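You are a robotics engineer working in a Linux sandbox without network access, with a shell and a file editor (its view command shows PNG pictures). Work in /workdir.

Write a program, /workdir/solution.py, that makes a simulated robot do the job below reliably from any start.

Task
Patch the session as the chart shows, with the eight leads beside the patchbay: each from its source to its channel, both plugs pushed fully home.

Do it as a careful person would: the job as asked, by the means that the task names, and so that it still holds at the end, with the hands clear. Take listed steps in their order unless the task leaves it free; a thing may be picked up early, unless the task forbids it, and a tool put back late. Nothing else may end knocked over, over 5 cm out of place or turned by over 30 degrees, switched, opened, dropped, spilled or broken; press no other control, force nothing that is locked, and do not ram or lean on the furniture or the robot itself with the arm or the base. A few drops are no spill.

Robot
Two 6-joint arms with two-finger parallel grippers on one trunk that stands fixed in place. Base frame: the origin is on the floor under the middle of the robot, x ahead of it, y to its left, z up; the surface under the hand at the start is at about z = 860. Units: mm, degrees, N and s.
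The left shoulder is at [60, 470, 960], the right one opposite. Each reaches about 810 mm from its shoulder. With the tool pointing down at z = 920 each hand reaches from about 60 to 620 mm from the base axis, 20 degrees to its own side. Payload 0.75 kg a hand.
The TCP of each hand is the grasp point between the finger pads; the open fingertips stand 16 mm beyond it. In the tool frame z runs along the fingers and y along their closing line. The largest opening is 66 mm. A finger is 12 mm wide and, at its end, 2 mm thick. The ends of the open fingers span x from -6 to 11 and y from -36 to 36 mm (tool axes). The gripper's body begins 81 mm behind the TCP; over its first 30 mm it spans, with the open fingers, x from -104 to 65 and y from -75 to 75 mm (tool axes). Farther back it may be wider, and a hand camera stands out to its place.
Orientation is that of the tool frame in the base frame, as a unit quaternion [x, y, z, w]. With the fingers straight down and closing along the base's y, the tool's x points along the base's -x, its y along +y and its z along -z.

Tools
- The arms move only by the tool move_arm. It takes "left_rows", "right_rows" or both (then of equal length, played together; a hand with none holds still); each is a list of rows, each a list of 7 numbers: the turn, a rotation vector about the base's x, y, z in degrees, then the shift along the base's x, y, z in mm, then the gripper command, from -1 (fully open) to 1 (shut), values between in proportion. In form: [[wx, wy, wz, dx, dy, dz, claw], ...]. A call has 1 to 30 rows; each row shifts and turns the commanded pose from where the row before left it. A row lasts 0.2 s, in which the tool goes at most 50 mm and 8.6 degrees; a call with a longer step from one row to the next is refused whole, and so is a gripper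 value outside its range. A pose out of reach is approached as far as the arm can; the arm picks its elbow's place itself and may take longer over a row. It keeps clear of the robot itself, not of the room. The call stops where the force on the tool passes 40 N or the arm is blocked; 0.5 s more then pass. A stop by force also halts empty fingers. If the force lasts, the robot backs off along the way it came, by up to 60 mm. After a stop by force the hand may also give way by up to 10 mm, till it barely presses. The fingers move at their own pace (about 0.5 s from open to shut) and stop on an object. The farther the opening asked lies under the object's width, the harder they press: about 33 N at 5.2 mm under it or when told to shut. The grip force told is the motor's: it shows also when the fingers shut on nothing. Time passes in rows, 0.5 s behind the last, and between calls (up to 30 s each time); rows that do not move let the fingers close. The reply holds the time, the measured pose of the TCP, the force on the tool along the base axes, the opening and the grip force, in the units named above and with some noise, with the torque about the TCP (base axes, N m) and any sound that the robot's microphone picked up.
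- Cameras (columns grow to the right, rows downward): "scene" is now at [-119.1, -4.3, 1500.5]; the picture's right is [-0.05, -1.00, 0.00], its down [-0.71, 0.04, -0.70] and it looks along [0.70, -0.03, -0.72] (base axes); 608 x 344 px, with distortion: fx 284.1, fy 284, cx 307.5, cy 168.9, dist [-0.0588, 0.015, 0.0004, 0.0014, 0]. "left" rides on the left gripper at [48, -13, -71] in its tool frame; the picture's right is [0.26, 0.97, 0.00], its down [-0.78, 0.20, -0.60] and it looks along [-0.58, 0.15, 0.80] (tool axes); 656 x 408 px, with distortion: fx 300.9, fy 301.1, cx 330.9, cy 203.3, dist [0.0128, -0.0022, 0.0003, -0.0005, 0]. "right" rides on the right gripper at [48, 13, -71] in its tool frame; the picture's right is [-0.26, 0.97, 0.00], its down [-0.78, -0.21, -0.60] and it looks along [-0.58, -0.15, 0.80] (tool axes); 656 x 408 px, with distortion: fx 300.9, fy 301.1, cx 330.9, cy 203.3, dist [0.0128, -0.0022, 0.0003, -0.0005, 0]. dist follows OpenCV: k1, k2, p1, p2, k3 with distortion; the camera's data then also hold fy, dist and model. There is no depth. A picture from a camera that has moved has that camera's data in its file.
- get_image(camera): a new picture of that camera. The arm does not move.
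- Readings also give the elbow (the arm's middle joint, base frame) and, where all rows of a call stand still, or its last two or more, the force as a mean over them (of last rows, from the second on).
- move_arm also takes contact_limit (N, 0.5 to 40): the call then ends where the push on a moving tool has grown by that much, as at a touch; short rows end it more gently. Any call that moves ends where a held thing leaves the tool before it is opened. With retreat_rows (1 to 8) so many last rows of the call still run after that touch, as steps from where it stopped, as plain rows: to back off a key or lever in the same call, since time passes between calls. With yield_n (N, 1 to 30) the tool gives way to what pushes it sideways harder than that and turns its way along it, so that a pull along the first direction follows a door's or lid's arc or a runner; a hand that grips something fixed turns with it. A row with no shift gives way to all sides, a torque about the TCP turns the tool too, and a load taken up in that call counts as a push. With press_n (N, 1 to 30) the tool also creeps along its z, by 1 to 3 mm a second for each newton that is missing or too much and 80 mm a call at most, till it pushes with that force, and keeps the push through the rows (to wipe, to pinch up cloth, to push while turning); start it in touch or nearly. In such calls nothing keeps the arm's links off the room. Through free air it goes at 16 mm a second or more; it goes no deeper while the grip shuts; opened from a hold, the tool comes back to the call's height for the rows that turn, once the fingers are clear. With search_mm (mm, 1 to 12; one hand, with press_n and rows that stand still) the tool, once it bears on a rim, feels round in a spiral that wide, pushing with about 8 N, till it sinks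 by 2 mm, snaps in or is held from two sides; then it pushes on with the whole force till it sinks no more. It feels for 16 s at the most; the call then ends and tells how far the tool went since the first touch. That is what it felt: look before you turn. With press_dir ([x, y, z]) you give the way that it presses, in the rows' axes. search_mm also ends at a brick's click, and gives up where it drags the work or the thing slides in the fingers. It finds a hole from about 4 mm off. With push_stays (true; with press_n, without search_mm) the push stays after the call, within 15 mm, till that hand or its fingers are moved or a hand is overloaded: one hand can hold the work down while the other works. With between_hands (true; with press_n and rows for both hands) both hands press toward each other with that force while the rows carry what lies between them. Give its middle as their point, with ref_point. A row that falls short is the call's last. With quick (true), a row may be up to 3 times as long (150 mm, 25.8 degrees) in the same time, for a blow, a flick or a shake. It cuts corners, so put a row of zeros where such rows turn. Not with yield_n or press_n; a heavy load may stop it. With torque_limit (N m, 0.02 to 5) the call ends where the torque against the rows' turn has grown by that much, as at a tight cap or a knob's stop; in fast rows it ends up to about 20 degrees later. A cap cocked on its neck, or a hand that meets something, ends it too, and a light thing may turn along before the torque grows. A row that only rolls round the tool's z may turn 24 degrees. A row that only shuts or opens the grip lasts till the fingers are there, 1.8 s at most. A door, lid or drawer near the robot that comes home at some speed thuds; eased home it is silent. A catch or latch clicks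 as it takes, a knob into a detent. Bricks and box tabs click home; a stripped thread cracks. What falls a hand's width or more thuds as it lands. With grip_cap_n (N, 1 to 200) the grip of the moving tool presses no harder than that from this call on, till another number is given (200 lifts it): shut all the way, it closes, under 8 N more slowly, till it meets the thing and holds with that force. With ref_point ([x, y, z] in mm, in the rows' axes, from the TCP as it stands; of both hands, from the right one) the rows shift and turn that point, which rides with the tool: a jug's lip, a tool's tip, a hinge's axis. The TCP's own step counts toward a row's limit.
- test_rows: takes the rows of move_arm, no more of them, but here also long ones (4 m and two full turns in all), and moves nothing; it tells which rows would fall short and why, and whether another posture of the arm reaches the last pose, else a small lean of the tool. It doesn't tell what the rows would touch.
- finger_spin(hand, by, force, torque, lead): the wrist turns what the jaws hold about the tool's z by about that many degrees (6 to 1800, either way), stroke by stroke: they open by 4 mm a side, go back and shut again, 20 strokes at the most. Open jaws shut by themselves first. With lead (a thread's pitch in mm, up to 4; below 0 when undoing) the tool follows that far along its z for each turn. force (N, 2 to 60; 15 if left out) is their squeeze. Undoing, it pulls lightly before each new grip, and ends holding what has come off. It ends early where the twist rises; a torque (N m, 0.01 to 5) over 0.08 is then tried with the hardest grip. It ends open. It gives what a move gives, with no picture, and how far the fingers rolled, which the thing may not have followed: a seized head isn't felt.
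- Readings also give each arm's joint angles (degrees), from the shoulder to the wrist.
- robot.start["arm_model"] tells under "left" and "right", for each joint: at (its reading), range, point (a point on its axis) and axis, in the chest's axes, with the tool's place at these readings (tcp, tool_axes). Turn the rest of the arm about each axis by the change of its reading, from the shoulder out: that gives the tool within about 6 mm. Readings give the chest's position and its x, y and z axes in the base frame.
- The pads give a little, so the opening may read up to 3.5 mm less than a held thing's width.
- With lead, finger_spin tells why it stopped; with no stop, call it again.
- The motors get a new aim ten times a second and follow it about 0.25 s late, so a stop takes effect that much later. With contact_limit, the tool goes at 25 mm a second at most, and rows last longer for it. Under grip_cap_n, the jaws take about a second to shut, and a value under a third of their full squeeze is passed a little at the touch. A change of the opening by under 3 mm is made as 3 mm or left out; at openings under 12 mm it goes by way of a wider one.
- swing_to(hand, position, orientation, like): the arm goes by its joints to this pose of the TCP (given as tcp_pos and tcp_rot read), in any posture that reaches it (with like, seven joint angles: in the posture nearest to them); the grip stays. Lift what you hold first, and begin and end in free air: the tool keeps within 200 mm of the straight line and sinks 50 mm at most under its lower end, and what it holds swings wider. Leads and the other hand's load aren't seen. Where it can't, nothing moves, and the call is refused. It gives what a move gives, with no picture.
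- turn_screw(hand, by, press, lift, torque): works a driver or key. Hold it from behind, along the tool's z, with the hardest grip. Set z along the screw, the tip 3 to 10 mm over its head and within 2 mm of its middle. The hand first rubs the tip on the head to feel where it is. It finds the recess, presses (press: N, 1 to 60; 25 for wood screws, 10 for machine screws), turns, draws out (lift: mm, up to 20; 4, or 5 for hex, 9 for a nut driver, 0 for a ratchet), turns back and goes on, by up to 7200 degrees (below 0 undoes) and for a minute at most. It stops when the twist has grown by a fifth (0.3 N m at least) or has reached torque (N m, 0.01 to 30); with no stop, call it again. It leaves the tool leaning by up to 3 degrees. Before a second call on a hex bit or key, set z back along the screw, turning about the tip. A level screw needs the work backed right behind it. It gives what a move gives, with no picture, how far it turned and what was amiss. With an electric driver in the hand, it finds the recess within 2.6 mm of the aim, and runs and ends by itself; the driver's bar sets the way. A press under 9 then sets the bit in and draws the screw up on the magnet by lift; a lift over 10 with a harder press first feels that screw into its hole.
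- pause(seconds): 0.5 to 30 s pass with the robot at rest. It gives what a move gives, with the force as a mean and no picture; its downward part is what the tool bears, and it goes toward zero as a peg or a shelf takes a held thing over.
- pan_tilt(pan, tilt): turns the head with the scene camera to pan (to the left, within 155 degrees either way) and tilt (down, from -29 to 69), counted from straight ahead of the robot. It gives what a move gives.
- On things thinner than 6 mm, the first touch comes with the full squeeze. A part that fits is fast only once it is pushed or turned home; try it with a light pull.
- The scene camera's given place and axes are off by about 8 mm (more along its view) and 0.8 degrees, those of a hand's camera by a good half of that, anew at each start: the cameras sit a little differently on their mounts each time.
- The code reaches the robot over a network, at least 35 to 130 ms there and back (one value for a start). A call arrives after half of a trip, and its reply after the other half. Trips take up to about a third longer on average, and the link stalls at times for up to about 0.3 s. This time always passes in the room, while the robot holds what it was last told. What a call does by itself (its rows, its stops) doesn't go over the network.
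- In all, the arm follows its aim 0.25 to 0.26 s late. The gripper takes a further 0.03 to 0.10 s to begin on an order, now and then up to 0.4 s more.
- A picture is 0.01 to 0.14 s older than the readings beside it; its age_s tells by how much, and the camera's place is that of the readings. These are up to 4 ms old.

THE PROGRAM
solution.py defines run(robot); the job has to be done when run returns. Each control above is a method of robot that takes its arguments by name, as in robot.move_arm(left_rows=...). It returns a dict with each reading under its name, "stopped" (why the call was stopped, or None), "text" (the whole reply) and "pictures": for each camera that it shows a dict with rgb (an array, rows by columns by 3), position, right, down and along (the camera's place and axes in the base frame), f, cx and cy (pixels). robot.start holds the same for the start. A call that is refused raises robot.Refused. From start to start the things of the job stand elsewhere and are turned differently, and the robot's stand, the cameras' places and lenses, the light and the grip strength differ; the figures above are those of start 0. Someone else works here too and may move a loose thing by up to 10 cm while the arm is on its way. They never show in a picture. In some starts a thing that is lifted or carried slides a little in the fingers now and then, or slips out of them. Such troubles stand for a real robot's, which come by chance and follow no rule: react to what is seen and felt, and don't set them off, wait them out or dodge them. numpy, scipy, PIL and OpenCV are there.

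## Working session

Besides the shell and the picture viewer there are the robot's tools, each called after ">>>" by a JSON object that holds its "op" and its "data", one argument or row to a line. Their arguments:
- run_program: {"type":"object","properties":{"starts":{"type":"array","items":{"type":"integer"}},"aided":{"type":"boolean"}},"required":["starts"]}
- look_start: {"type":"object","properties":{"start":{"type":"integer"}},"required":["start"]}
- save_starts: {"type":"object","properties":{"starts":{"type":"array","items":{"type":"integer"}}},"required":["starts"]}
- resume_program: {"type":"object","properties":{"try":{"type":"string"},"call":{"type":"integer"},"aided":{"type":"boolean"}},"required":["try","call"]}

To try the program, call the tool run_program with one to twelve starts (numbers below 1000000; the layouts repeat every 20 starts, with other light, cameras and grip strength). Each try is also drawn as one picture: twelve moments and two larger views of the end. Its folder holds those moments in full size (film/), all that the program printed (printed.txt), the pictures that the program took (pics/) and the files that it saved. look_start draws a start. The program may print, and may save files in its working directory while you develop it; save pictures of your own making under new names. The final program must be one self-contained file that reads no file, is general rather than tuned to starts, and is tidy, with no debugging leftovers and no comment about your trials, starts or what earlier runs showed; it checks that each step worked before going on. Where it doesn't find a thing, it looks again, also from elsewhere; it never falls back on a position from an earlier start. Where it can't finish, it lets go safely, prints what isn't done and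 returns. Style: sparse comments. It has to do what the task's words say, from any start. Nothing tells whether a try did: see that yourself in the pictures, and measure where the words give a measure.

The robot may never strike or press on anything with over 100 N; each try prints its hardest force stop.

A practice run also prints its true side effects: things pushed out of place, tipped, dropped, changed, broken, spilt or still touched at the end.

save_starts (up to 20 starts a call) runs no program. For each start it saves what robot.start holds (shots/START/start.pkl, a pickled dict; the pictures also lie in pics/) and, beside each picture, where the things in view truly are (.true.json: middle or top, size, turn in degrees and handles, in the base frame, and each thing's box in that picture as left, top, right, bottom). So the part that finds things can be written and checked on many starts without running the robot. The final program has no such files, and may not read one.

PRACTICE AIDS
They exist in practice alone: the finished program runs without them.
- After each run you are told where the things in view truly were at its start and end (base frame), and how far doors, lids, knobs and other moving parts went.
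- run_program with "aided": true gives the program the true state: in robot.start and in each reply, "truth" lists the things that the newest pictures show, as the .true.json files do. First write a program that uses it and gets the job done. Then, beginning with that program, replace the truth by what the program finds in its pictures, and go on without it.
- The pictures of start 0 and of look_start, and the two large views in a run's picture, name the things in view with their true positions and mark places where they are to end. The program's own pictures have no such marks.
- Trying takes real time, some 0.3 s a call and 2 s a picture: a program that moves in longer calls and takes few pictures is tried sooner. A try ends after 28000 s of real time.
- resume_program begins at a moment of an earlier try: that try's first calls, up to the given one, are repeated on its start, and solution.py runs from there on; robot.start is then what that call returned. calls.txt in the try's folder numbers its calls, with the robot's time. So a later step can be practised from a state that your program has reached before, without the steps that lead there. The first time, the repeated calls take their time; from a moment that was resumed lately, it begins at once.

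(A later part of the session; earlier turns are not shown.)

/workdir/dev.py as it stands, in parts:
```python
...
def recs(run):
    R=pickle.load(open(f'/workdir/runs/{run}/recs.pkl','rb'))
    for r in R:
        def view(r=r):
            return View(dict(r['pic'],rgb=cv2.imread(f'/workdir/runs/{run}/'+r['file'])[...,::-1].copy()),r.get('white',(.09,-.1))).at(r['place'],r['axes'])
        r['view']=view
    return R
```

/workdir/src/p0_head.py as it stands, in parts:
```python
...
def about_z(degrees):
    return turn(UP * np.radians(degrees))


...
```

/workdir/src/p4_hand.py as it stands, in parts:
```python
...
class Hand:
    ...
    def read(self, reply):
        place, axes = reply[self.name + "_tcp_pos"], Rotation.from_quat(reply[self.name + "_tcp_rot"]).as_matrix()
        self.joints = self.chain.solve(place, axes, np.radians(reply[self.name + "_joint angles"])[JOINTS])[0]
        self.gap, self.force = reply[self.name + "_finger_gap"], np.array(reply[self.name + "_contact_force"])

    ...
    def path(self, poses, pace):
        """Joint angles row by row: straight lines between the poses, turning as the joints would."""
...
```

View /workdir/start0/pics/000_scene.png

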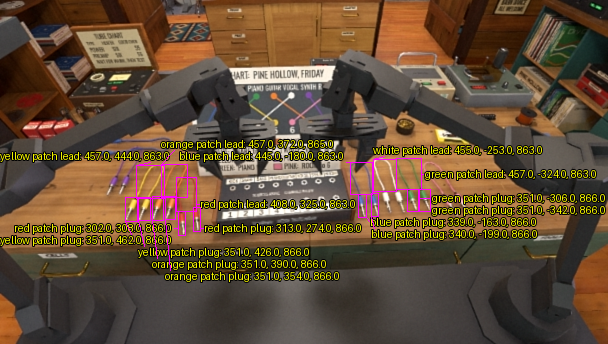

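```bash
cd /workdir && ls runs runs/013_start1 runs/013_start1/film && cat runs/013_start1/log.txt | cut -c1-220 | head -150
```

```text
runs:
002_start1
003_start0
004_start0
004_start20
005_start0
006_start0
007_start1
007_start14
007_start16
007_start17
007_start18
007_start19
007_start3
007_start4
007_start6
007_start7
007_start8
007_start9
008_start0
009_start0
009_start1
009_start3
009_start8
010_start0
010_start1
010_start12
010_start17
011_start0
011_start1
011_start12
011_start3
012_start0
012_start1
012_start12
012_start3
013_start0
013_start1
013_start7
013_start8

runs/013_start1:
calls.pkl
calls.txt
ck_0021.pkl
ck_0035.pkl
ck_0057.pkl
ck_0063.pkl
film
film.png
im
log.txt
pics
printed.txt
recs.pkl
solution.py
start.pkl

runs/013_start1/film:
00_0s.png
01_10s.png
02_19s.png
03_35s.png
04_46s.png
05_54s.png
06_66s.png
07_73s.png
08_85s.png
09_97s.png
10_104s.png
11_112s.png
[1 3] mv l 10  [ 254.3  419.9 1115.6] F [ 4.9 -2.3  4.8] gap 65.9 0.1   
[2 4] mv r 5  [ 255.6 -416.9 1110.2] F [4.5 1.9 4.1] gap 65.9 0.0   
[3 4] bay [315.2 -31.1 910. ] -4.0 0.74
[5 6] mv l 5  [ 301.1  274.4 1036.6] F [-6.6  5.3 -4.4] gap 65.9 0.1   
[6 6] mount [ 7.9  2.  -6.3]
[7 10] mv l 14  [ 303.   134.1 1026.3] F [-6.8  9.5 -4.5] gap 65.9 0.1   
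[8 10]    look l [-20.4 152.  114.5] marks (48, 4) reach 16.0 moved [-3.1 -6.7 -1.1]
[9 14] mv l 14  [ 302.7  255.8 1018.6] F [ 7.1 -6.   2.9] gap 65.9 0.1   
[10 14]    look l [-24.6 277.2 111.5] marks (4, 1) reach 16.0 moved [2.1 1.9 1.2]
[10 14]    plugs red [(array([ 28., 245., -43.]), -177, 0, 0.51), (array([ 29., 208., -43.]), -178, 0, 0.46)]
[10 14]    plugs yellow [(array([-15., 355., -43.]), -177, 0, 0.52), (array([-17., 391., -43.]), -178, 0, 0.51)]
[10 14]    plugs orange [(array([-24., 318., -43.]), -174, 0, 0.45)]
[10 14]    plugs purple [(array([-64., 444., -43.]), 163, 0, 0.55), (array([-56., 480., -43.]), 164, 0, 0.53)]
[11 19] mv l 4  [ 361.   398.5 1015.3] F [-8.1  0.9 -3.2] gap 65.9 0.1   
[12 19]    plugs red [(array([ 23., 248., -43.]), -179, 0, 0.54)]
[12 19]    plugs yellow [(array([-20., 357., -43.]), -177, 0, 0.49), (array([-22., 392., -43.]), -178, 0, 0.49)]
[14 23] mv r 3  [ 261.1 -330.5 1037.6] F [-3.2 -2.6 -0.8] gap 65.9 0.0   
[15 23] mount [ 1.5 -1.2  0.1]
[16 27] mv r 14  [ 279.9 -194.6 1028.4] F [-4.9 -6.9 -3.3] gap 65.9 0.0   
[17 27]    look r [ -25.7 -165.9  119.3] marks (45, 1) reach 16.0 moved [-4.2 -5.5  1.5]
[18 31] mv r 14  [ 323.3 -307.8 1017.2] F [7.4 4.7 1.1] gap 65.9 0.0   
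[19 31]    plugs blue [(array([  61., -241.,  -43.]), -162, 0, 0.55)]
[19 31]    plugs green [(array([  22., -376.,  -43.]), -177, 0, 0.57), (array([  24., -413.,  -43.]), -177, 0, 0.56)]
[19 31]    plugs white [(array([ 157., -334.,  -43.]), -171, 0, 0.43)]
[19 31]    plugs pink [(array([  -2., -475.,  -43.]), 164, 0, 0.57), (array([ -11., -511.,  -43.]), 170, 0, 0.53)]
[20 35] mv r 4  [ 309.7 -458.2 1018.5] F [8.6 1.3 1.2] gap 65.9 0.1   
[21 35]    plugs green [(array([  27., -414.,  -43.]), -177, 0, 0.62), (array([  25., -378.,  -43.]), -177, 0, 0.62)]
[21 35]    plugs pink [(array([  -8., -510.,  -42.]), 164, 5, 0.63), (array([   1., -475.,  -43.]), 165, 0, 0.62)]
[21 35] order ('blue', 'red', 'orange', 'yellow', 'purple', 'white', 'green', 'pink') {('source', 1): {1, -1}, ('source', 2): {1, -1}, ('source', 3): {1, -1}, ('source', 4): {1, -1}, ('source', 5): {1, -1}, ('source', 6)
[21 35] == point
[22 40] mv r 9  [ 338.8 -305.9 1007.2] F [-6.4 -3.5 -2.9] gap 65.9 0.1   
[23 40]    look r [  41.2 -273.7   98.4] marks (13, 32) reach 16.0 moved [-1.5 -0.4 -0.4]
[23 40]    plugs blue [(array([  60., -243.,  -43.]), -161, 0, 0.55), (array([  49., -208.,  -43.]), -162, 0, 0.54)]
[23 40] grasp 3.42 9.3 30 [110.  20.]
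[24 43] mv r 10  [ 326.8 -287.7  925.5] F [0.4 0.4 3.9] gap 44.2 0.0   
[25 43]    plugs blue [(array([  59., -241.,  -43.]), -163, 0, 0.5)]
[25 43] grasp 4.53 9.21 30 [100.   14.1]
[25 43]    tight [40. 35. 21. 21. 20.  9.  2.]
[26 46] mv r 6  [ 358.6 -274.9  880.5] F [ 0.9 -0.5  4.6] gap 30.1 0.0   
[26 46] picked at [ 3.5 -1.2 13.6]
[27 47] mv r 1  [ 358.  -274.   879.8] F [-3.7 -1.2  3.3] gap 12.2 33.1   
[28 48] mv r 4  [ 358.  -273.7  954. ] F [ 1.4 -0.6 -6.3] gap 12.2 33.1   
[29 48]    look r [  59.6 -241.8   45.4] marks (6, 0) reach 13.0 moved [ 0.5 -1.  -0.2]
[29 48]    held [ 1.9 -0.2 16.1] angle 100.36 side -0.34 q 0.52 tip [  12.1 -253.5   29.1] [([336.0, -237.0, 866.0], 90), ([346.0, -274.0, 941.0], 90)]
[29 48] route [(('channel', 6), ('source', 2)), (('channel', 1), ('channel', 1))]
[30 54] mv r 24  [ 253.2 -141.3  944. ] F [1.4 0.2 2.2] gap 12.2 33.2   
[31 58] mv r 16 {'grip_cap_n': 12} [ 235.  -140.2  921.7] F [-1.1  1.2  9.1] gap 12.2 11.8   
[32 60] mv r 3 {'grip_cap_n': 200} [ 237.3 -139.4  971.2] F [-0.3 -1.1 -5.3] gap 11.8 33.2   
[33 64] mv r 21  [273.8 -92.7 994. ] F [1.4 0.5 3.4] gap 11.8 33.3   
[34 64]    look r [-35.1 -65.4  85.8] marks (22, 19) reach 14.0 moved [ 1.8 -0.7  1.7]
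[34 64]    held [ 4.8 -0.1  9.8] angle 56.11 side 0.49 q 0.53 tip [-46.7 -87.7  31.7] [([382.0, -244.0, 867.0], 90), ([272.0, -97.0, 972.0], 25)]
[34 64] TROUBLE the plug sits askew in the fingers
[35 66] mv r 1  [ 273.5  -92.1 1028.2] F [-0.2  0.  -4.9] gap 11.8 33.3   
[35 66] == point blue {} set()
[35 66] route [(('channel', 6), ('source', 2)), (('channel', 1), ('channel', 1))]
[36 70] mv r 20  [ 244.1 -140.1  936.7] F [0.  0.7 3.2] gap 11.8 33.2   
[36 70]    tight [22. 14. -3. -3. -3. -3. -3. -3. -3. -3. -2. -2. -2.]
[37 73] mv r 12 {'grip_cap_n': 12} [ 237.1 -138.7  918.6] F [-3.2 -2.2 14.7] gap 12.2 12.6   
[38 74] mv r 3 {'grip_cap_n': 200} [ 240.5 -137.3  963.9] F [ 0.4 -0.4 -7.4] gap 11.8 33.2   
[39 79] mv r 21  [275.5 -86.9 991.4] F [ 2.1 -0.5  3. ] gap 11.8 32.8   
[40 79]    look r [-33.1 -59.4  83.5] marks (24, 16) reach 12.0 moved [ 1.  -0.7  1.7]
[40 79]    held [ 5.2 -0.1  9.5] angle 41.67 side -0.07 q 0.53 tip [-39.2 -71.9  24.6] [([387.0, -224.0, 867.0], 90), ([275.0, -90.0, 969.0], 14)]
[41 81] mv r 3  [279.1 -88.9 977. ] F [ 2.9  8.9 -0.9] gap 11.8 32.6   
[42 81]    look r [-29.5 -61.6  69.8] marks (21, 17) reach 10.0 moved [ 0.3 -1.1  0.8]
[42 81] T ('channel', 6) tip [ 1.3 -2.6  9. ] lean [-0.3 -0.1] ([281.0, -86.0, 956.0], 2)
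[43 82] mv r 1  [277.2 -86.6 970.2] F [ 2.  -1.7  4.1] gap 11.8 32.9   
[44 82]    look r [-31.5 -59.3  62.9] marks (22, 16) reach 5.0 moved [-0.1  0.1  0.2]
[44 82] T ('channel', 6) tip [ 0.  -0.2  2.1] lean [ 0.3 -0. ] ([280.0, -84.0, 949.0], 2)
[45 84] mv r 2  [277.9 -85.6 965.4] F [-2.6 -5.4  9.6] gap 11.8 32.9   
[46 84]    look r [-30.7 -58.1  58.3] marks (19, 16) reach 5.0 moved [ 0.  -0.5  0.1]
[46 84] T ('channel', 6) tip [ 0.5  1.7 -2.5] lean [0.1 0.7] ([280.0, -83.0, 944.0], 1)
[47 85] mv r 1  [278.5 -85.1 972.9] F [-1.2  1.3 -5.5] gap 11.8 33.2   
[48 85]    look r [-30.2 -58.   66.2] marks (20, 17) reach 5.0 moved [-0.1  0.4 -0.1]
[48 85] T ('channel', 6) tip [1.2 1.2 5.4] lean [0.3 0.1] ([281.0, -82.0, 952.0], 1)
[49 86] mv r 1  [277.7 -86.7 971.4] F [ 7.2  7.  -0.9] gap 11.8 33.0   
[50 86]    look r [-31.  -59.5  64.1] marks (22, 17) reach 5.0 moved [ 0.2 -0.2  0.3]
[50 86] T ('channel', 6) tip [ 0.2 -0.5  3.2] lean [ 0.  -0.1] ([280.0, -84.0, 950.0], 0)
[51 87] mv r 2  [277.5 -86.3 959.5] F [0.  1.4 4.7] gap 11.8 33.3   
[52 87]    look r [-31.2 -59.1  52.2] marks (22, 12) reach 5.0 moved [-0.  -0.1  0.2]
[52 87] T ('channel', 6) tip [-0.4 -0.1 -8.7] lean [-0.3 -0.1] ([280.0, -84.0, 938.0], 1)
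[53 88] mv r 2  [277.4 -86.9 950.3] F [ 0.7 -1.  12.2] gap 11.8 33.4   
[54 88]    look r [-31.2 -59.4  42.9] marks (19, 9) reach 5.0 moved [-0.1 -0.   0. ]
[54 88] T ('channel', 6) tip [ -0.1  -0.3 -18. ] lean [-0.1 -0. ] ([280.0, -84.0, 929.0], 2)
[55 89] mv r 1  [277.5 -86.8 950.3] F [-1.3 -1.8  4.8] gap 11.8 32.7   
[56 91] mv r 1  [277.  -87.1 949.9] F [-2.5 -1.  -1.7] gap 27.8 0.1   
[57 93] mv r 4  [ 258.9 -117.  1048.1] F [ 2.4 -1.  -5.9] gap 27.8 0.1   
[57 93] == point blue {('channel', 6): 'blue'} set()
[58 94] mv r 6  [ 330.1 -268.8 1012.5] F [-7.  -4.5 -2.8] gap 65.9 0.0   
[59 94]    look r [  29.5 -237.7  103.8] marks (20, 29) reach 10.0 moved [-0.3  0.7 -1.1]
[59 94]    plugs blue [(array([  84., -178.,  -43.]), -86, 0, 0.51)]
[59 94] grasp 25.99 -11.32 22 [90. 10.]
[59 94]    tight [52. 42. 37. 34. 26. 17.  5. -6.]
[60 97] mv r 7  [ 373.9 -227.6  931.6] F [-0.3 -0.1  3. ] gap 43.8 0.1   
[61 97]    look r [  70.3 -193.8   21.1] marks (13, 7) reach 10.0 moved [-0.8  1.3 -0.8]
[61 97]    plugs blue [(array([  84., -177.,  -43.]), -85, 0, 0.6)]
[61 97] grasp 25.68 -11.0 22 [90. 10.]
[61 97]    tight [  6.   2.  -3.  -7.  -9. -15. -20.]
[62 99] mv r 6  [ 392.6 -220.   901.7] F [ 1.3  1.1 -1.8] gap 21.8 0.2 stopped in row 6 (right hand): the force on the tool passed its limit at 42 N (the readings are from after the stop); the commanded pose is now the m
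[62 99] TROUBLE the arm was stopped
[62 99]    tight [-11.  -1.   9.  19.]
[63 101] mv r 3  [ 393.8 -217.5 1005. ] F [-0.1  2.1 -5.4] gap 29.8 0.1   
[63 101] == point blue {('channel', 6): 'blue'} set()
[64 104] mv r 13  [ 348.  -211.7 1011.8] F [ 4.1  2.9 -2.7] gap 65.9 0.1   
[65 104]    look r [  45.5 -181.7  104.3] marks (5, 2) reach 11.0 moved [ 0.3 -1.8  0.7]
[65 104]    tight [28. 20. 13.  8.  4.  2.  2.  3.  5.  9. 13. 19. 26. 32.]
[66 108] mv r 13  [ 410.6 -318.4 1013.9] F [-8.9 -3.3 -3. ] gap 65.9 0.0   
[67 108]    look r [ 112.2 -282.5  104.9] marks (23, 29) reach 11.0 moved [-0.9  1.5 -0.8]
[67 108]    plugs blue [(array([  84., -178.,  -43.]), -85, 0, 0.57)]
[67 108] grasp 25.9 -11.22 22 [90. 10.]
[67 108]    tight [25. 20.  9. 16.  5. -6.]
[68 110] mv r 5  [ 375.6 -227.8  934.3] F [0.7 0.4 2.9] gap 43.8 0.1   
[69 110]    look r [  72.1 -193.6   23.8] marks (13, 7) reach 10.0 moved [-0.4  0.8 -0.7]
[69 110]    plugs blue [(array([  84., -177.,  -43.]), -85, 0, 0.6)]
[69 110] grasp 25.82 -11.14 22 [90. 10.]
[69 110]    tight [  5.   1.  -3.  -7.  -9. -15. -20.]
[70 112] mv r 6  [ 385.3 -218.4  905.3] F [ 2.4  2.7 -4.4] gap 21.8 0.0 stopped in row 6 (right hand): the force on the tool passed its limit at 41 N (the readings are from after the stop); the commanded pose is now the 
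[70 112] TROUBLE the arm was stopped
[70 112] Traceback (most recent call last):
  File "solution.py", line 1060, in patch
    self.advance(colour)
    ~~~~~~~~~~~~^^^^^^^^
  File "solution.py", line 1031, in advance
    self.pick(hand, colour, plug)
    ~~~~~~~~~^^^^^^^^^^^^^^^^^^^^
  File "solution.py", line 887, in pick
    hand.go((place - axes[:, 2] * 30, axes), (place - axes[:, 2] * 25, axes), (place - UP * 1, axes), gap=gap, pace=14)
    ~~~~~~~^^^^^^^^^^^^^^^^^^^^^^^^^^^^^^^^^^^^^^^^^^^^^^^^^^^^^^^^^^^^^^^^^^^^^^^^^^^^^^^^^^^^^^^^^^^^^^^^^^^^^^^^^^^^
  File "solution.py", line 604, in go
    raise Trouble("the arm was stopped")
<run_path>.Trouble: the arm was stopped

During handling of the above exception, another exception occurred:

Traceback (most recent call last):
  File "solution.py", line 1147, in dev_run
    try: f(dev_job(robot,resume))
         ~^^^^^^^^^^^^^^^^^^^^^^^
  File "solution.py", line 1154, in exp
    for colour in job.order[:2]: job.patch(colour)
                                 ~~~~~~~~~^^^^^^^^
  File "solution.py", line 1062, in patch
    note("log", "TROUBLE", trouble)  #DEV
    ~~~~^^^^^^^^^^^^^^^^^^^^^^^^^^^
  File "solution.py", line 1100, in note
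    if Dev.troubles>=Dev.most: raise RuntimeError('enough troubles')
                               ^^^^^^^^^^^^^^^^^^^^^^^^^^^^^^^^^^^^^
RuntimeError: enough troubles

[70 112] real 546.26
```

View /workdir/runs/013_start1/film.png

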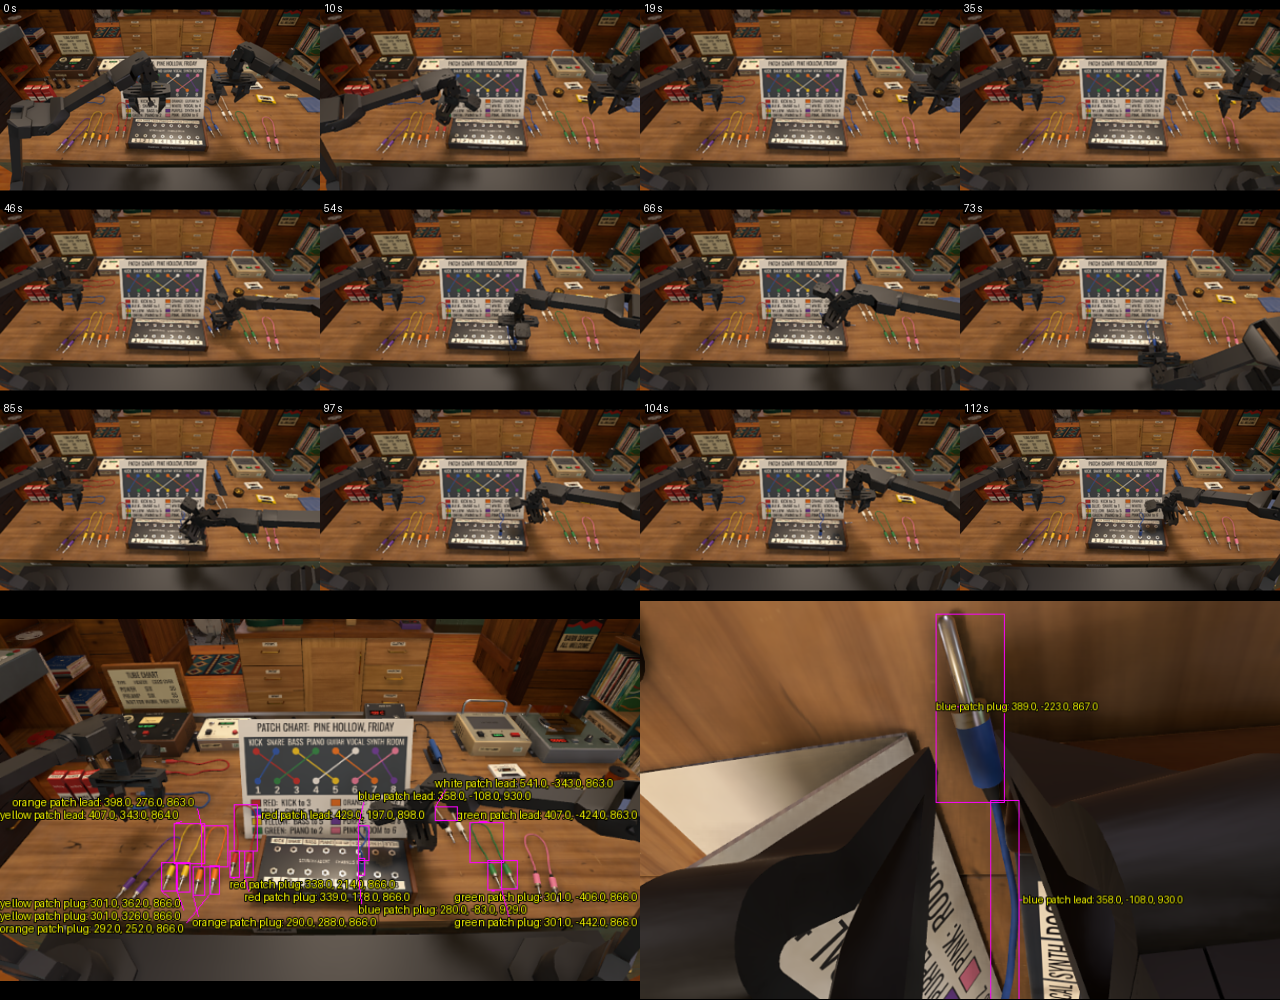

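```bash
cd /workdir && grep -v "look\|tight" runs/012_start0/log.txt | cut -c1-200 | head -70; python3 -c "
import cv2
print(cv2.imread('runs/013_start1/film/07_73s.png').shape)"
```

```text
[1 2] mv l 8  [ 255.2  417.7 1112.1] F [ 5.4 -1.9  4.7] gap 65.9 0.3   
[2 5] mv r 9  [ 256.  -418.4 1113.7] F [5.2 2.5 6.1] gap 65.9 0.1   
[3 5] bay [371.4  37.6 910. ] 4.0 0.74
[5 6] mv l 4  [ 314.5  338.3 1035. ] F [-6.7  3.6 -4.1] gap 65.9 0.2   
[6 6] mount [ 0.  -1.1 -1.4]
[7 10] mv l 14  [ 337.3  200.3 1029.3] F [-6.6  8.  -5.5] gap 65.9 0.1   
[9 14] mv l 13  [ 313.9  301.5 1023.6] F [ 7.3 -4.7  2.5] gap 65.9 0.0   
[10 14]    plugs red [(array([-14., 236., -43.]), -164, 0, 0.56), (array([-24., 271., -43.]), -163, 0, 0.56)]
[10 14]    plugs orange [(array([ 29., 309., -43.]), 177, 0, 0.53), (array([ 31., 345., -43.]), 177, 0, 0.51)]
[10 14] grasp 3.93 9.95 30 [80. 10.]
[11 20] mv l 5  [307.6 312.  933.1] F [ 1.  -0.8  3.9] gap 43.9 0.1   
[12 20]    plugs red [(array([-24., 271., -43.]), -164, 0, 0.67)]
[12 20] grasp 3.93 9.65 30 [80. 10.]
[13 22] mv l 6  [318.6 313.8 876.9] F [ 2.3  0.8 10.9] gap 29.9 0.0   
[13 22] picked at [ 4.7 -0.5 10.5]
[14 23] mv l 1  [318.4 313.6 876.9] F [0.2 0.7 8.5] gap 11.9 32.5   
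[15 24] mv l 3  [319.6 312.2 953.7] F [ 1.1  0.8 -6. ] gap 11.9 33.0   
[16 24]    held [ 4.2  0.2 11.8] angle 79.57 side -0.52 q 0.52 tip [-71.  256.5  33.7] [([303.0, 308.0, 944.0], 90), ([317.0, 271.0, 867.0], 88)]
[17 28] mv l 14  [337.5 275.7 918.3] F [-6.4  5.1 -0.7] gap 11.9 33.0   
[18 30] mv l 8 {'grip_cap_n': 10} [341.4 249.7 942. ] F [ 7.2 -4.8  1. ] gap 12.6 9.3   
[19 31] mv l 3 {'grip_cap_n': 200} [339.6 259.4 971.3] F [ 0.2 -1.8 -5.7] gap 11.9 33.1   
[20 31]    held [ 3.2  0.4 11.5] angle 33.04 side 0.78 q 0.63 tip [ -2.7 187.    8.8] [([341.0, 251.0, 949.0], 32), ([319.0, 267.0, 868.0], 82)]
[20 31] == point
[20 31] ===== ('source', 1)
[20 31] stance 20.27 0.0
[21 36] mv l 20  [373.9 183.3 989.3] F [2.  0.2 4. ] gap 11.5 33.2   
[22 36]    held [ 3.2  0.3 11.6] angle 33.28 side 0.23 q 0.58 tip [ 27.2 134.   19. ] [([376.0, 180.0, 965.0], 2), ([332.0, 232.0, 868.0], 82)]
[23 37] mv l 1  [373.3 183.4 981.5] F [ 8.2 -5.5 -0.1] gap 11.5 32.3   
[24 37] T 10 tip [-0.3  0.2 11.6] lean [-0.   0.4] ([377.0, 179.0, 958.0], 1)
[25 38] mv l 1  [373.7 184.1 971.7] F [2.  0.8 3.9] gap 11.5 32.7   
[26 38] T 3 tip [0.7 0.4 1.8] lean [0.5 0.3] ([377.0, 180.0, 949.0], 2)
[27 40] mv l 2  [373.7 184.2 961.6] F [-0.3 -0.5  4.3] gap 11.9 32.6   
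[28 40] T -8 tip [-0.1  0.1 -8.3] lean [-0.4  0.1] ([377.0, 179.0, 939.0], 1)
[29 41] mv l 2  [374.2 183.5 957.5] F [-1.4  2.2  9.7] gap 11.9 32.7   
[30 41] T -17 tip [  0.3  -0.6 -12.4] lean [0.  0.2] ([377.0, 179.0, 934.0], 1)
[31 42] mv l 3  [375.5 182.6 951.9] F [-4.1  0.5 14.7] gap 11.5 33.0   
[32 42] T -26 tip [  1.8  -2.1 -18.1] lean [ 0.6 -0.1] ([378.0, 178.0, 929.0], 1)
[33 43] mv l 1  [375.2 182.8 952. ] F [-3.7  0.9 -0.6] gap 11.5 32.8   
[34 44] mv l 2  [375.1 182.9 952. ] F [-2.4  1.  -0.5] gap 11.5 32.8   
[35 44] T F6 tip [  1.3  -1.5 -18.1] lean [0.2 0.1] ([378.0, 178.0, 929.0], 1)
[36 45] mv l 1  [374.7 183.4 951.8] F [ 7.9 -7.3  6.5] gap 11.5 32.7   
[37 46] mv l 2  [374.1 184.  951.5] F [ 4.8 -5.   4.3] gap 11.9 33.0   
[38 46] T F12 tip [  0.   -0.1 -18.6] lean [-0.3  0.4] ([377.0, 179.0, 928.0], 1)
[39 47] mv l 1  [373.9 183.9 951.2] F [ 5.6 -3.6 12.1] gap 11.9 33.3   
[40 48] mv l 2  [373.8 183.9 951.2] F [ 5.2 -3.7 12.3] gap 11.9 32.9   
[41 48] T F18 tip [  0.    0.1 -18.8] lean [-0.2  0.6] ([377.0, 179.0, 928.0], 1)
[42 49] mv l 1  [374.  184.2 950.8] F [ 4.4 -6.  16.7] gap 11.5 33.2   
[43 50] mv l 2  [374.  184.3 950.7] F [ 3.9 -6.4 17.5] gap 11.5 33.1   
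[44 50] T F24 tip [ -0.1   0.2 -19.2] lean [-0.4  0.5] ([377.0, 179.0, 928.0], 1)
[45 51] mv l 1  [374.  184.1 950.3] F [ 5.8 -3.1 21.6] gap 11.9 32.9   
[46 52] mv l 2  [374.  184.1 950.3] F [ 5.3 -3.2 22. ] gap 11.5 33.0   
[47 52] T F30 tip [ -0.2   0.3 -19.7] lean [-0.2  0.7] ([377.0, 179.0, 927.0], 1)
[48 53] mv l 1  [373.8 184.  950.4] F [ 6.9 -9.  -3.6] gap 11.5 32.9   
[49 53] T rest tip [ -0.2   0.1 -19.6] lean [-0.2  0.4] ([377.0, 179.0, 927.0], 1)
[50 54] mv l 1  [373.7 183.9 954.6] F [ -2.2   2.1 -12.8] gap 11.9 33.4   
[51 54] T pull10 tip [ -0.   0. -15.] lean [0.  0.3] ([377.0, 179.0, 932.0], 1)
[52 54] mv l 1  [374.8 182.8 956.5] F [-0.8 -0.6 -8.1] gap 11.5 32.7   
[53 54] T pull18 tip [  1.   -1.6 -13.2] lean [ 0.3 -0.2] ([377.0, 178.0, 934.0], 1)
[54 56] mv l 4  [374.  183.5 995.8] F [ 0.7  1.8 -5.1] gap 11.5 32.2   
[55 56]    held [ 3.1  0.3 11.6] angle 36.26 side 0.47 q 0.52 tip [ 29.  135.4  26.6] [([377.0, 180.0, 973.0], 2), ([331.0, 233.0, 868.0], 82)]
[55 56] == point
[55 56] ===== ('channel', 2)
[55 56] stance 20.03 0.0
[56 58] mv l 4  [317.4 142.3 990.6] F [ 0.  -1.2  3.5] gap 11.5 33.1   
[57 58]    held [ 3.1  0.3 11.7] angle 36.9 side 0.72 q 0.47 tip [-29.3  95.1  21.1] [([320.0, 137.0, 967.0], 1), ([336.0, 232.0, 867.0], 90)]
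[58 59] mv l 2  [317.2 143.2 979.6] F [2.6 0.  3.3] gap 11.5 32.8   
[59 59] T 10 tip [0.9 0.7 9.9] lean [0.4 1. ] ([320.0, 138.0, 957.0], 1)
[60 60] mv l 1  [315.8 142.8 973.1] F [2.3 0.6 4.5] gap 11.5 33.2   
[61 60] T 3 tip [-0.6  0.1  3.5] lean [0.3 0.8] ([319.0, 137.0, 950.0], 2)
[62 61] mv l 2  [316.4 142.6 961.5] F [2.2 1.4 4.4] gap 11.5 32.9   
(400, 640, 3)
```

```bash
cd /workdir && cat > t21.py <<'E'
from dev import *
import os
for run in sorted(os.listdir('runs')):
    if run[:3] not in ('010','011','012','013') or not os.path.exists(f'runs/{run}/recs.pkl'): continue
    L=open(f'runs/{run}/log.txt').read().split('\n')
    bay=[l for l in L if ' bay ' in l]
    if not bay: continue
    import re
    n=[float(x) for x in re.findall(r'-?\d+\.?\d*',bay[0].split('bay')[1])]
    o=np.array(n[:3]); R=about_z(n[3])
    print(run,o,n[3])
    for l in L:
        if 'held' in l:
            T=re.findall(r'\(\[([^\]]*)\], (\d+)\)',l)
            print('   ',l.split(']')[0],re.search(r'angle (\S+)',l).group(1),[((R.T@(np.array(eval(a))-o)).round().astype(int).tolist(),int(b)) for a,b in T])
E
python3 t21.py | cut -c1-150
```

```text
011_start0 [371.4  37.6 910. ] 4.0
    [26 38 30.07 [([-51, 273, -43], 90), ([-42, 240, -44], 90)]
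    [33 47 33.61 [([-14, 206, 92], 35), ([-30, 245, -42], 81)]
    [35 52 34.2 [([16, 141, 57], 4), ([-18, 205, -37], 73)]
    [37 53 49.06 [([15, 141, 44], 1), ([-18, 205, -37], 72)]
    [39 55 44.34 [([12, 143, 45], 16), ([-18, 206, -37], 73)]
    [41 56 40.76 [([17, 139, 39], 10), ([-18, 205, -37], 72)]
    [43 57 34.36 [([16, 143, 46], 8), ([-18, 205, -37], 72)]Traceback (most recent call last):
  File "/workdir/t21.py", line 15, in <module>
    print('   ',l.split(']')[0],re.search(r'angle (\S+)',l).group(1),[((R.T@(np.array(eval(a))-o)).round().astype(int).tolist(),int(b)) for a,b in T])
                                ^^^^^^^^^^^^^^^^^^^^^^^^^^^^^^^^^
AttributeError: 'NoneType' object has no attribute 'group'
```

```bash
cd /workdir && sed -i "s/if 'held' in l:/if 'held' in l and 'angle' in l:/" t21.py && python3 t21.py | cut -c1-150; ls runs/010_start0 runs/009_start0
```

```text
011_start0 [371.4  37.6 910. ] 4.0
    [26 38 30.07 [([-51, 273, -43], 90), ([-42, 240, -44], 90)]
    [33 47 33.61 [([-14, 206, 92], 35), ([-30, 245, -42], 81)]
    [35 52 34.2 [([16, 141, 57], 4), ([-18, 205, -37], 73)]
    [37 53 49.06 [([15, 141, 44], 1), ([-18, 205, -37], 72)]
    [39 55 44.34 [([12, 143, 45], 16), ([-18, 206, -37], 73)]
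    [41 56 40.76 [([17, 139, 39], 10), ([-18, 205, -37], 72)]
    [43 57 34.36 [([16, 143, 46], 8), ([-18, 205, -37], 72)]
    [46 67 34.33 [([15, 141, 18], 0), ([-17, 206, -41], 79)]
    [50 76 36.53 [([16, 140, 17], 2), ([-17, 206, -41], 80)]
    [61 87 44.58 [([15, 141, 17], 1), ([-16, 207, -42], 82)]
    [68 98 36.32 [([15, 141, 17], 0), ([-12, 202, 98], 38)]
    [70 103 30.29 [([15, 141, 17], 0), ([-45, 63, 58], 3)]
    [72 104 36.4 [([15, 141, 17], 0), ([-46, 66, 42], 6)]
    [74 105 32.11 [([15, 141, 17], 0), ([-43, 66, 44], 0)]
    [76 107 30.46 [([15, 141, 17], 0), ([-47, 66, 42], 4)]
    [78 108 36.61 [([15, 141, 17], 0), ([-45, 66, 42], 6)]
    [81 119 27.8 [([15, 141, 17], 0), ([-45, 65, 9], 0)]
    [83 123 29.0 [([15, 141, 17], 0), ([-44, 65, 6], 1)]
011_start1 [315.2 -31.1 910. ] -4.0
    [26 38 87.68 [([7, 249, -43], 90), ([9, 210, -44], 90)]
    [33 48 20.6 [([-6, 202, 98], 34), ([21, 208, -30], 59)]
    [35 53 33.33 [([22, 140, 62], 15), ([33, 211, -28], 56)]
    [37 55 34.5 [([23, 140, 42], 0), ([34, 211, -28], 56)]
    [39 56 37.23 [([24, 137, 43], 1), ([34, 211, -28], 56)]
    [41 57 49.8 [([22, 138, 43], 4), ([34, 211, -28], 56)]
    [43 59 87.96 [([21, 140, 45], 16), ([34, 211, -28], 56)]
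    [46 74 15.13 [([35, 136, 15], 71), ([38, 213, -28], 55)]
    [50 82 8.44 [([36, 132, 17], 74), ([38, 212, -28], 55)]
011_start12 [297.  -21.9 910. ] -2.0
    [26 38 94.97 [([-4, 246, -43], 91), ([-3, 204, -44], 90)]
    [33 49 115.26 [([0, 196, 113], 118), ([-7, 193, -43], 90)]
011_start3 [378.3  47.2 910. ] -2.0
    [26 38 87.73 [([29, 250, -43], 90), ([30, 206, -44], 90)]
    [33 48 111.27 [([31, 196, 118], 110), ([30, 214, -43], 89)]
    [35 52 115.77 [([69, 141, 83], 73), ([48, 188, -42], 82)]
    [37 54 106.15 [([77, 141, 58], 16), ([51, 186, -42], 82)]
    [39 56 103.2 [([63, 135, 73], 1), ([57, 183, -34], 66)]
012_start0 [371.4  37.6 910. ] 4.0
    [16 24 79.57 [([-49, 275, 34], 90), ([-38, 237, -43], 88)]
    [20 31 33.04 [([-15, 215, 39], 32), ([-36, 232, -42], 82)]
    [22 36 33.28 [([15, 142, 55], 2), ([-26, 197, -42], 82)]
    [55 56 36.26 [([16, 142, 63], 2), ([-27, 198, -42], 82)]
    [57 58 36.9 [([-44, 103, 57], 1), ([-22, 196, -43], 90)]
    [90 78 40.36 [([-47, 104, 62], 10), ([-23, 198, -43], 89)]
    [92 80 42.05 [([15, 105, 58], 6), ([-26, 200, -42], 83)]
    [127 101 40.27 [([17, 99, 63], 1), ([-29, 204, -43], 86)]
    [129 103 40.54 [([-43, 69, 58], 1), ([-21, 206, -43], 90)]
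    [164 124 43.27 [([-49, 68, 61], 10), ([-20, 211, -43], 90)]
012_start1 [315.2 -31.1 910. ] -4.0
    [16 25 99.27 [([7, 245, 33], 90), ([9, 208, -43], 90)]
    [20 32 41.47 [([-8, 213, 43], 40), ([19, 212, -42], 82)]
    [22 38 41.72 [([22, 142, 57], 1), ([31, 210, -40], 78)]
    [55 60 41.06 [([22, 139, 60], 5), ([30, 209, -38], 75)]
    [57 62 47.87 [([-35, 101, 58], 6), ([31, 209, -38], 75)]
    [88 83 49.78 [([-33, 94, 61], 7), ([31, 209, -38], 75)]
    [90 84 49.93 [([21, 103, 61], 2), ([31, 209, -38], 74)]
    [121 106 52.46 [([22, 101, 61], 1), ([31, 209, -38], 74)]
    [123 107 52.92 [([-36, 62, 59], 2), ([32, 209, -38], 74)]
012_start12 [297.  -21.9 910. ] -2.0
    [16 24 99.83 [([-6, 239, 34], 90), ([-4, 203, -43], 90)]
    [20 32 32.74 [([0, 208, 41], 32), ([-7, 194, -43], 90)]
    [22 37 32.43 [([28, 135, 58], 2), ([-15, 183, -43], 90)]
    [55 60 33.92 [([26, 134, 63], 8), ([-15, 183, -43], 90)]
    [57 62 33.85 [([-33, 97, 59], 7), ([-17, 190, -43], 86)]
    [94 88 33.4 [([-33, 92, 59], 2), ([-21, 193, -43], 87)]
    [96 90 33.07 [([28, 95, 62], 2), ([-22, 193, -42], 82)]
    [129 112 33.16 [([25, 98, 60], 6), ([-22, 192, -42], 82)]
    [131 114 34.12 [([-34, 61, 59], 6), ([-14, 204, -43], 90)]
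    [164 137 34.77 [([-36, 58, 60], 6), ([-12, 210, -43], 90)]
012_start3 [378.4  47.3 910. ] -2.0
    [16 24 100.96 [([29, 243, 29], 91), ([29, 205, -43], 90)]
    [20 32 58.49 [([30, 206, 45], 58), ([36, 215, -43], 89)]
    [22 38 58.2 [([55, 135, 63], 2), ([48, 188, -42], 82)]
013_start0 [371.3  37.7 910. ] 4.0
    [29 49 89.03 [([-49, -183, -43], 90), ([-48, -236, 32], 90)]
    [34 65 49.83 [([-39, -186, -43], 90), ([-46, -59, 62], 24)]
    [40 80 54.88 [([-1, -230, -43], 88), ([-48, -54, 61], 29)]
    [46 95 57.52 [([7, -232, -43], 90), ([-50, -55, 60], 33)]
013_start1 [315.2 -31.1 910. ] -4.0
    [29 48 100.36 [([35, -204, -44], 90), ([48, -240, 31], 90)]
    [34 64 56.11 [([81, -208, -43], 90), ([-38, -69, 62], 25)]
    [40 79 41.67 [([85, -187, -43], 90), ([-36, -62, 59], 14)]
013_start7 [ 320.1 -148.   910. ] -2.0
    [29 47 90.26 [([-47, 246, 30], 90), ([-55, 205, -43], 86)]
    [34 63 15.82 [([10, 143, 69], 64), ([-39, 202, -42], 85)]
    [63 90 87.3 [([5, 142, 7], 90), ([-38, 209, 28], 88)]
    [68 106 84.69 [([-134, 3, -134], 71), ([-51, 64, 65], 61)]
    [74 120 86.2 [([-137, -1, -139], 67), ([-50, 63, 65], 60)]
    [80 136 84.87 [([-136, -2, -142], 62), ([-50, 63, 66], 59)]
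013_start8 [457.5  35.7 910. ] 0.0
    [29 48 89.29 [([-56, -223, -43], 90), ([-46, -268, 33], 90)]
    [34 65 55.61 [([-26, -216, -43], 90), ([-44, -74, 62], 30)]
    [40 81 54.86 [([2, -248, -43], 87), ([-46, -68, 61], 29)]
    [46 96 55.02 [([16, -249, -43], 86), ([-48, -68, 56], 30)]
runs/009_start0:
calls.txt
film
film.png
fr.pkl
im
log.pkl
pics
printed.txt
solution.py

runs/010_start0:
calls.txt
film
film.png
im
log.pkl
pics
printed.txt
solution.py
```

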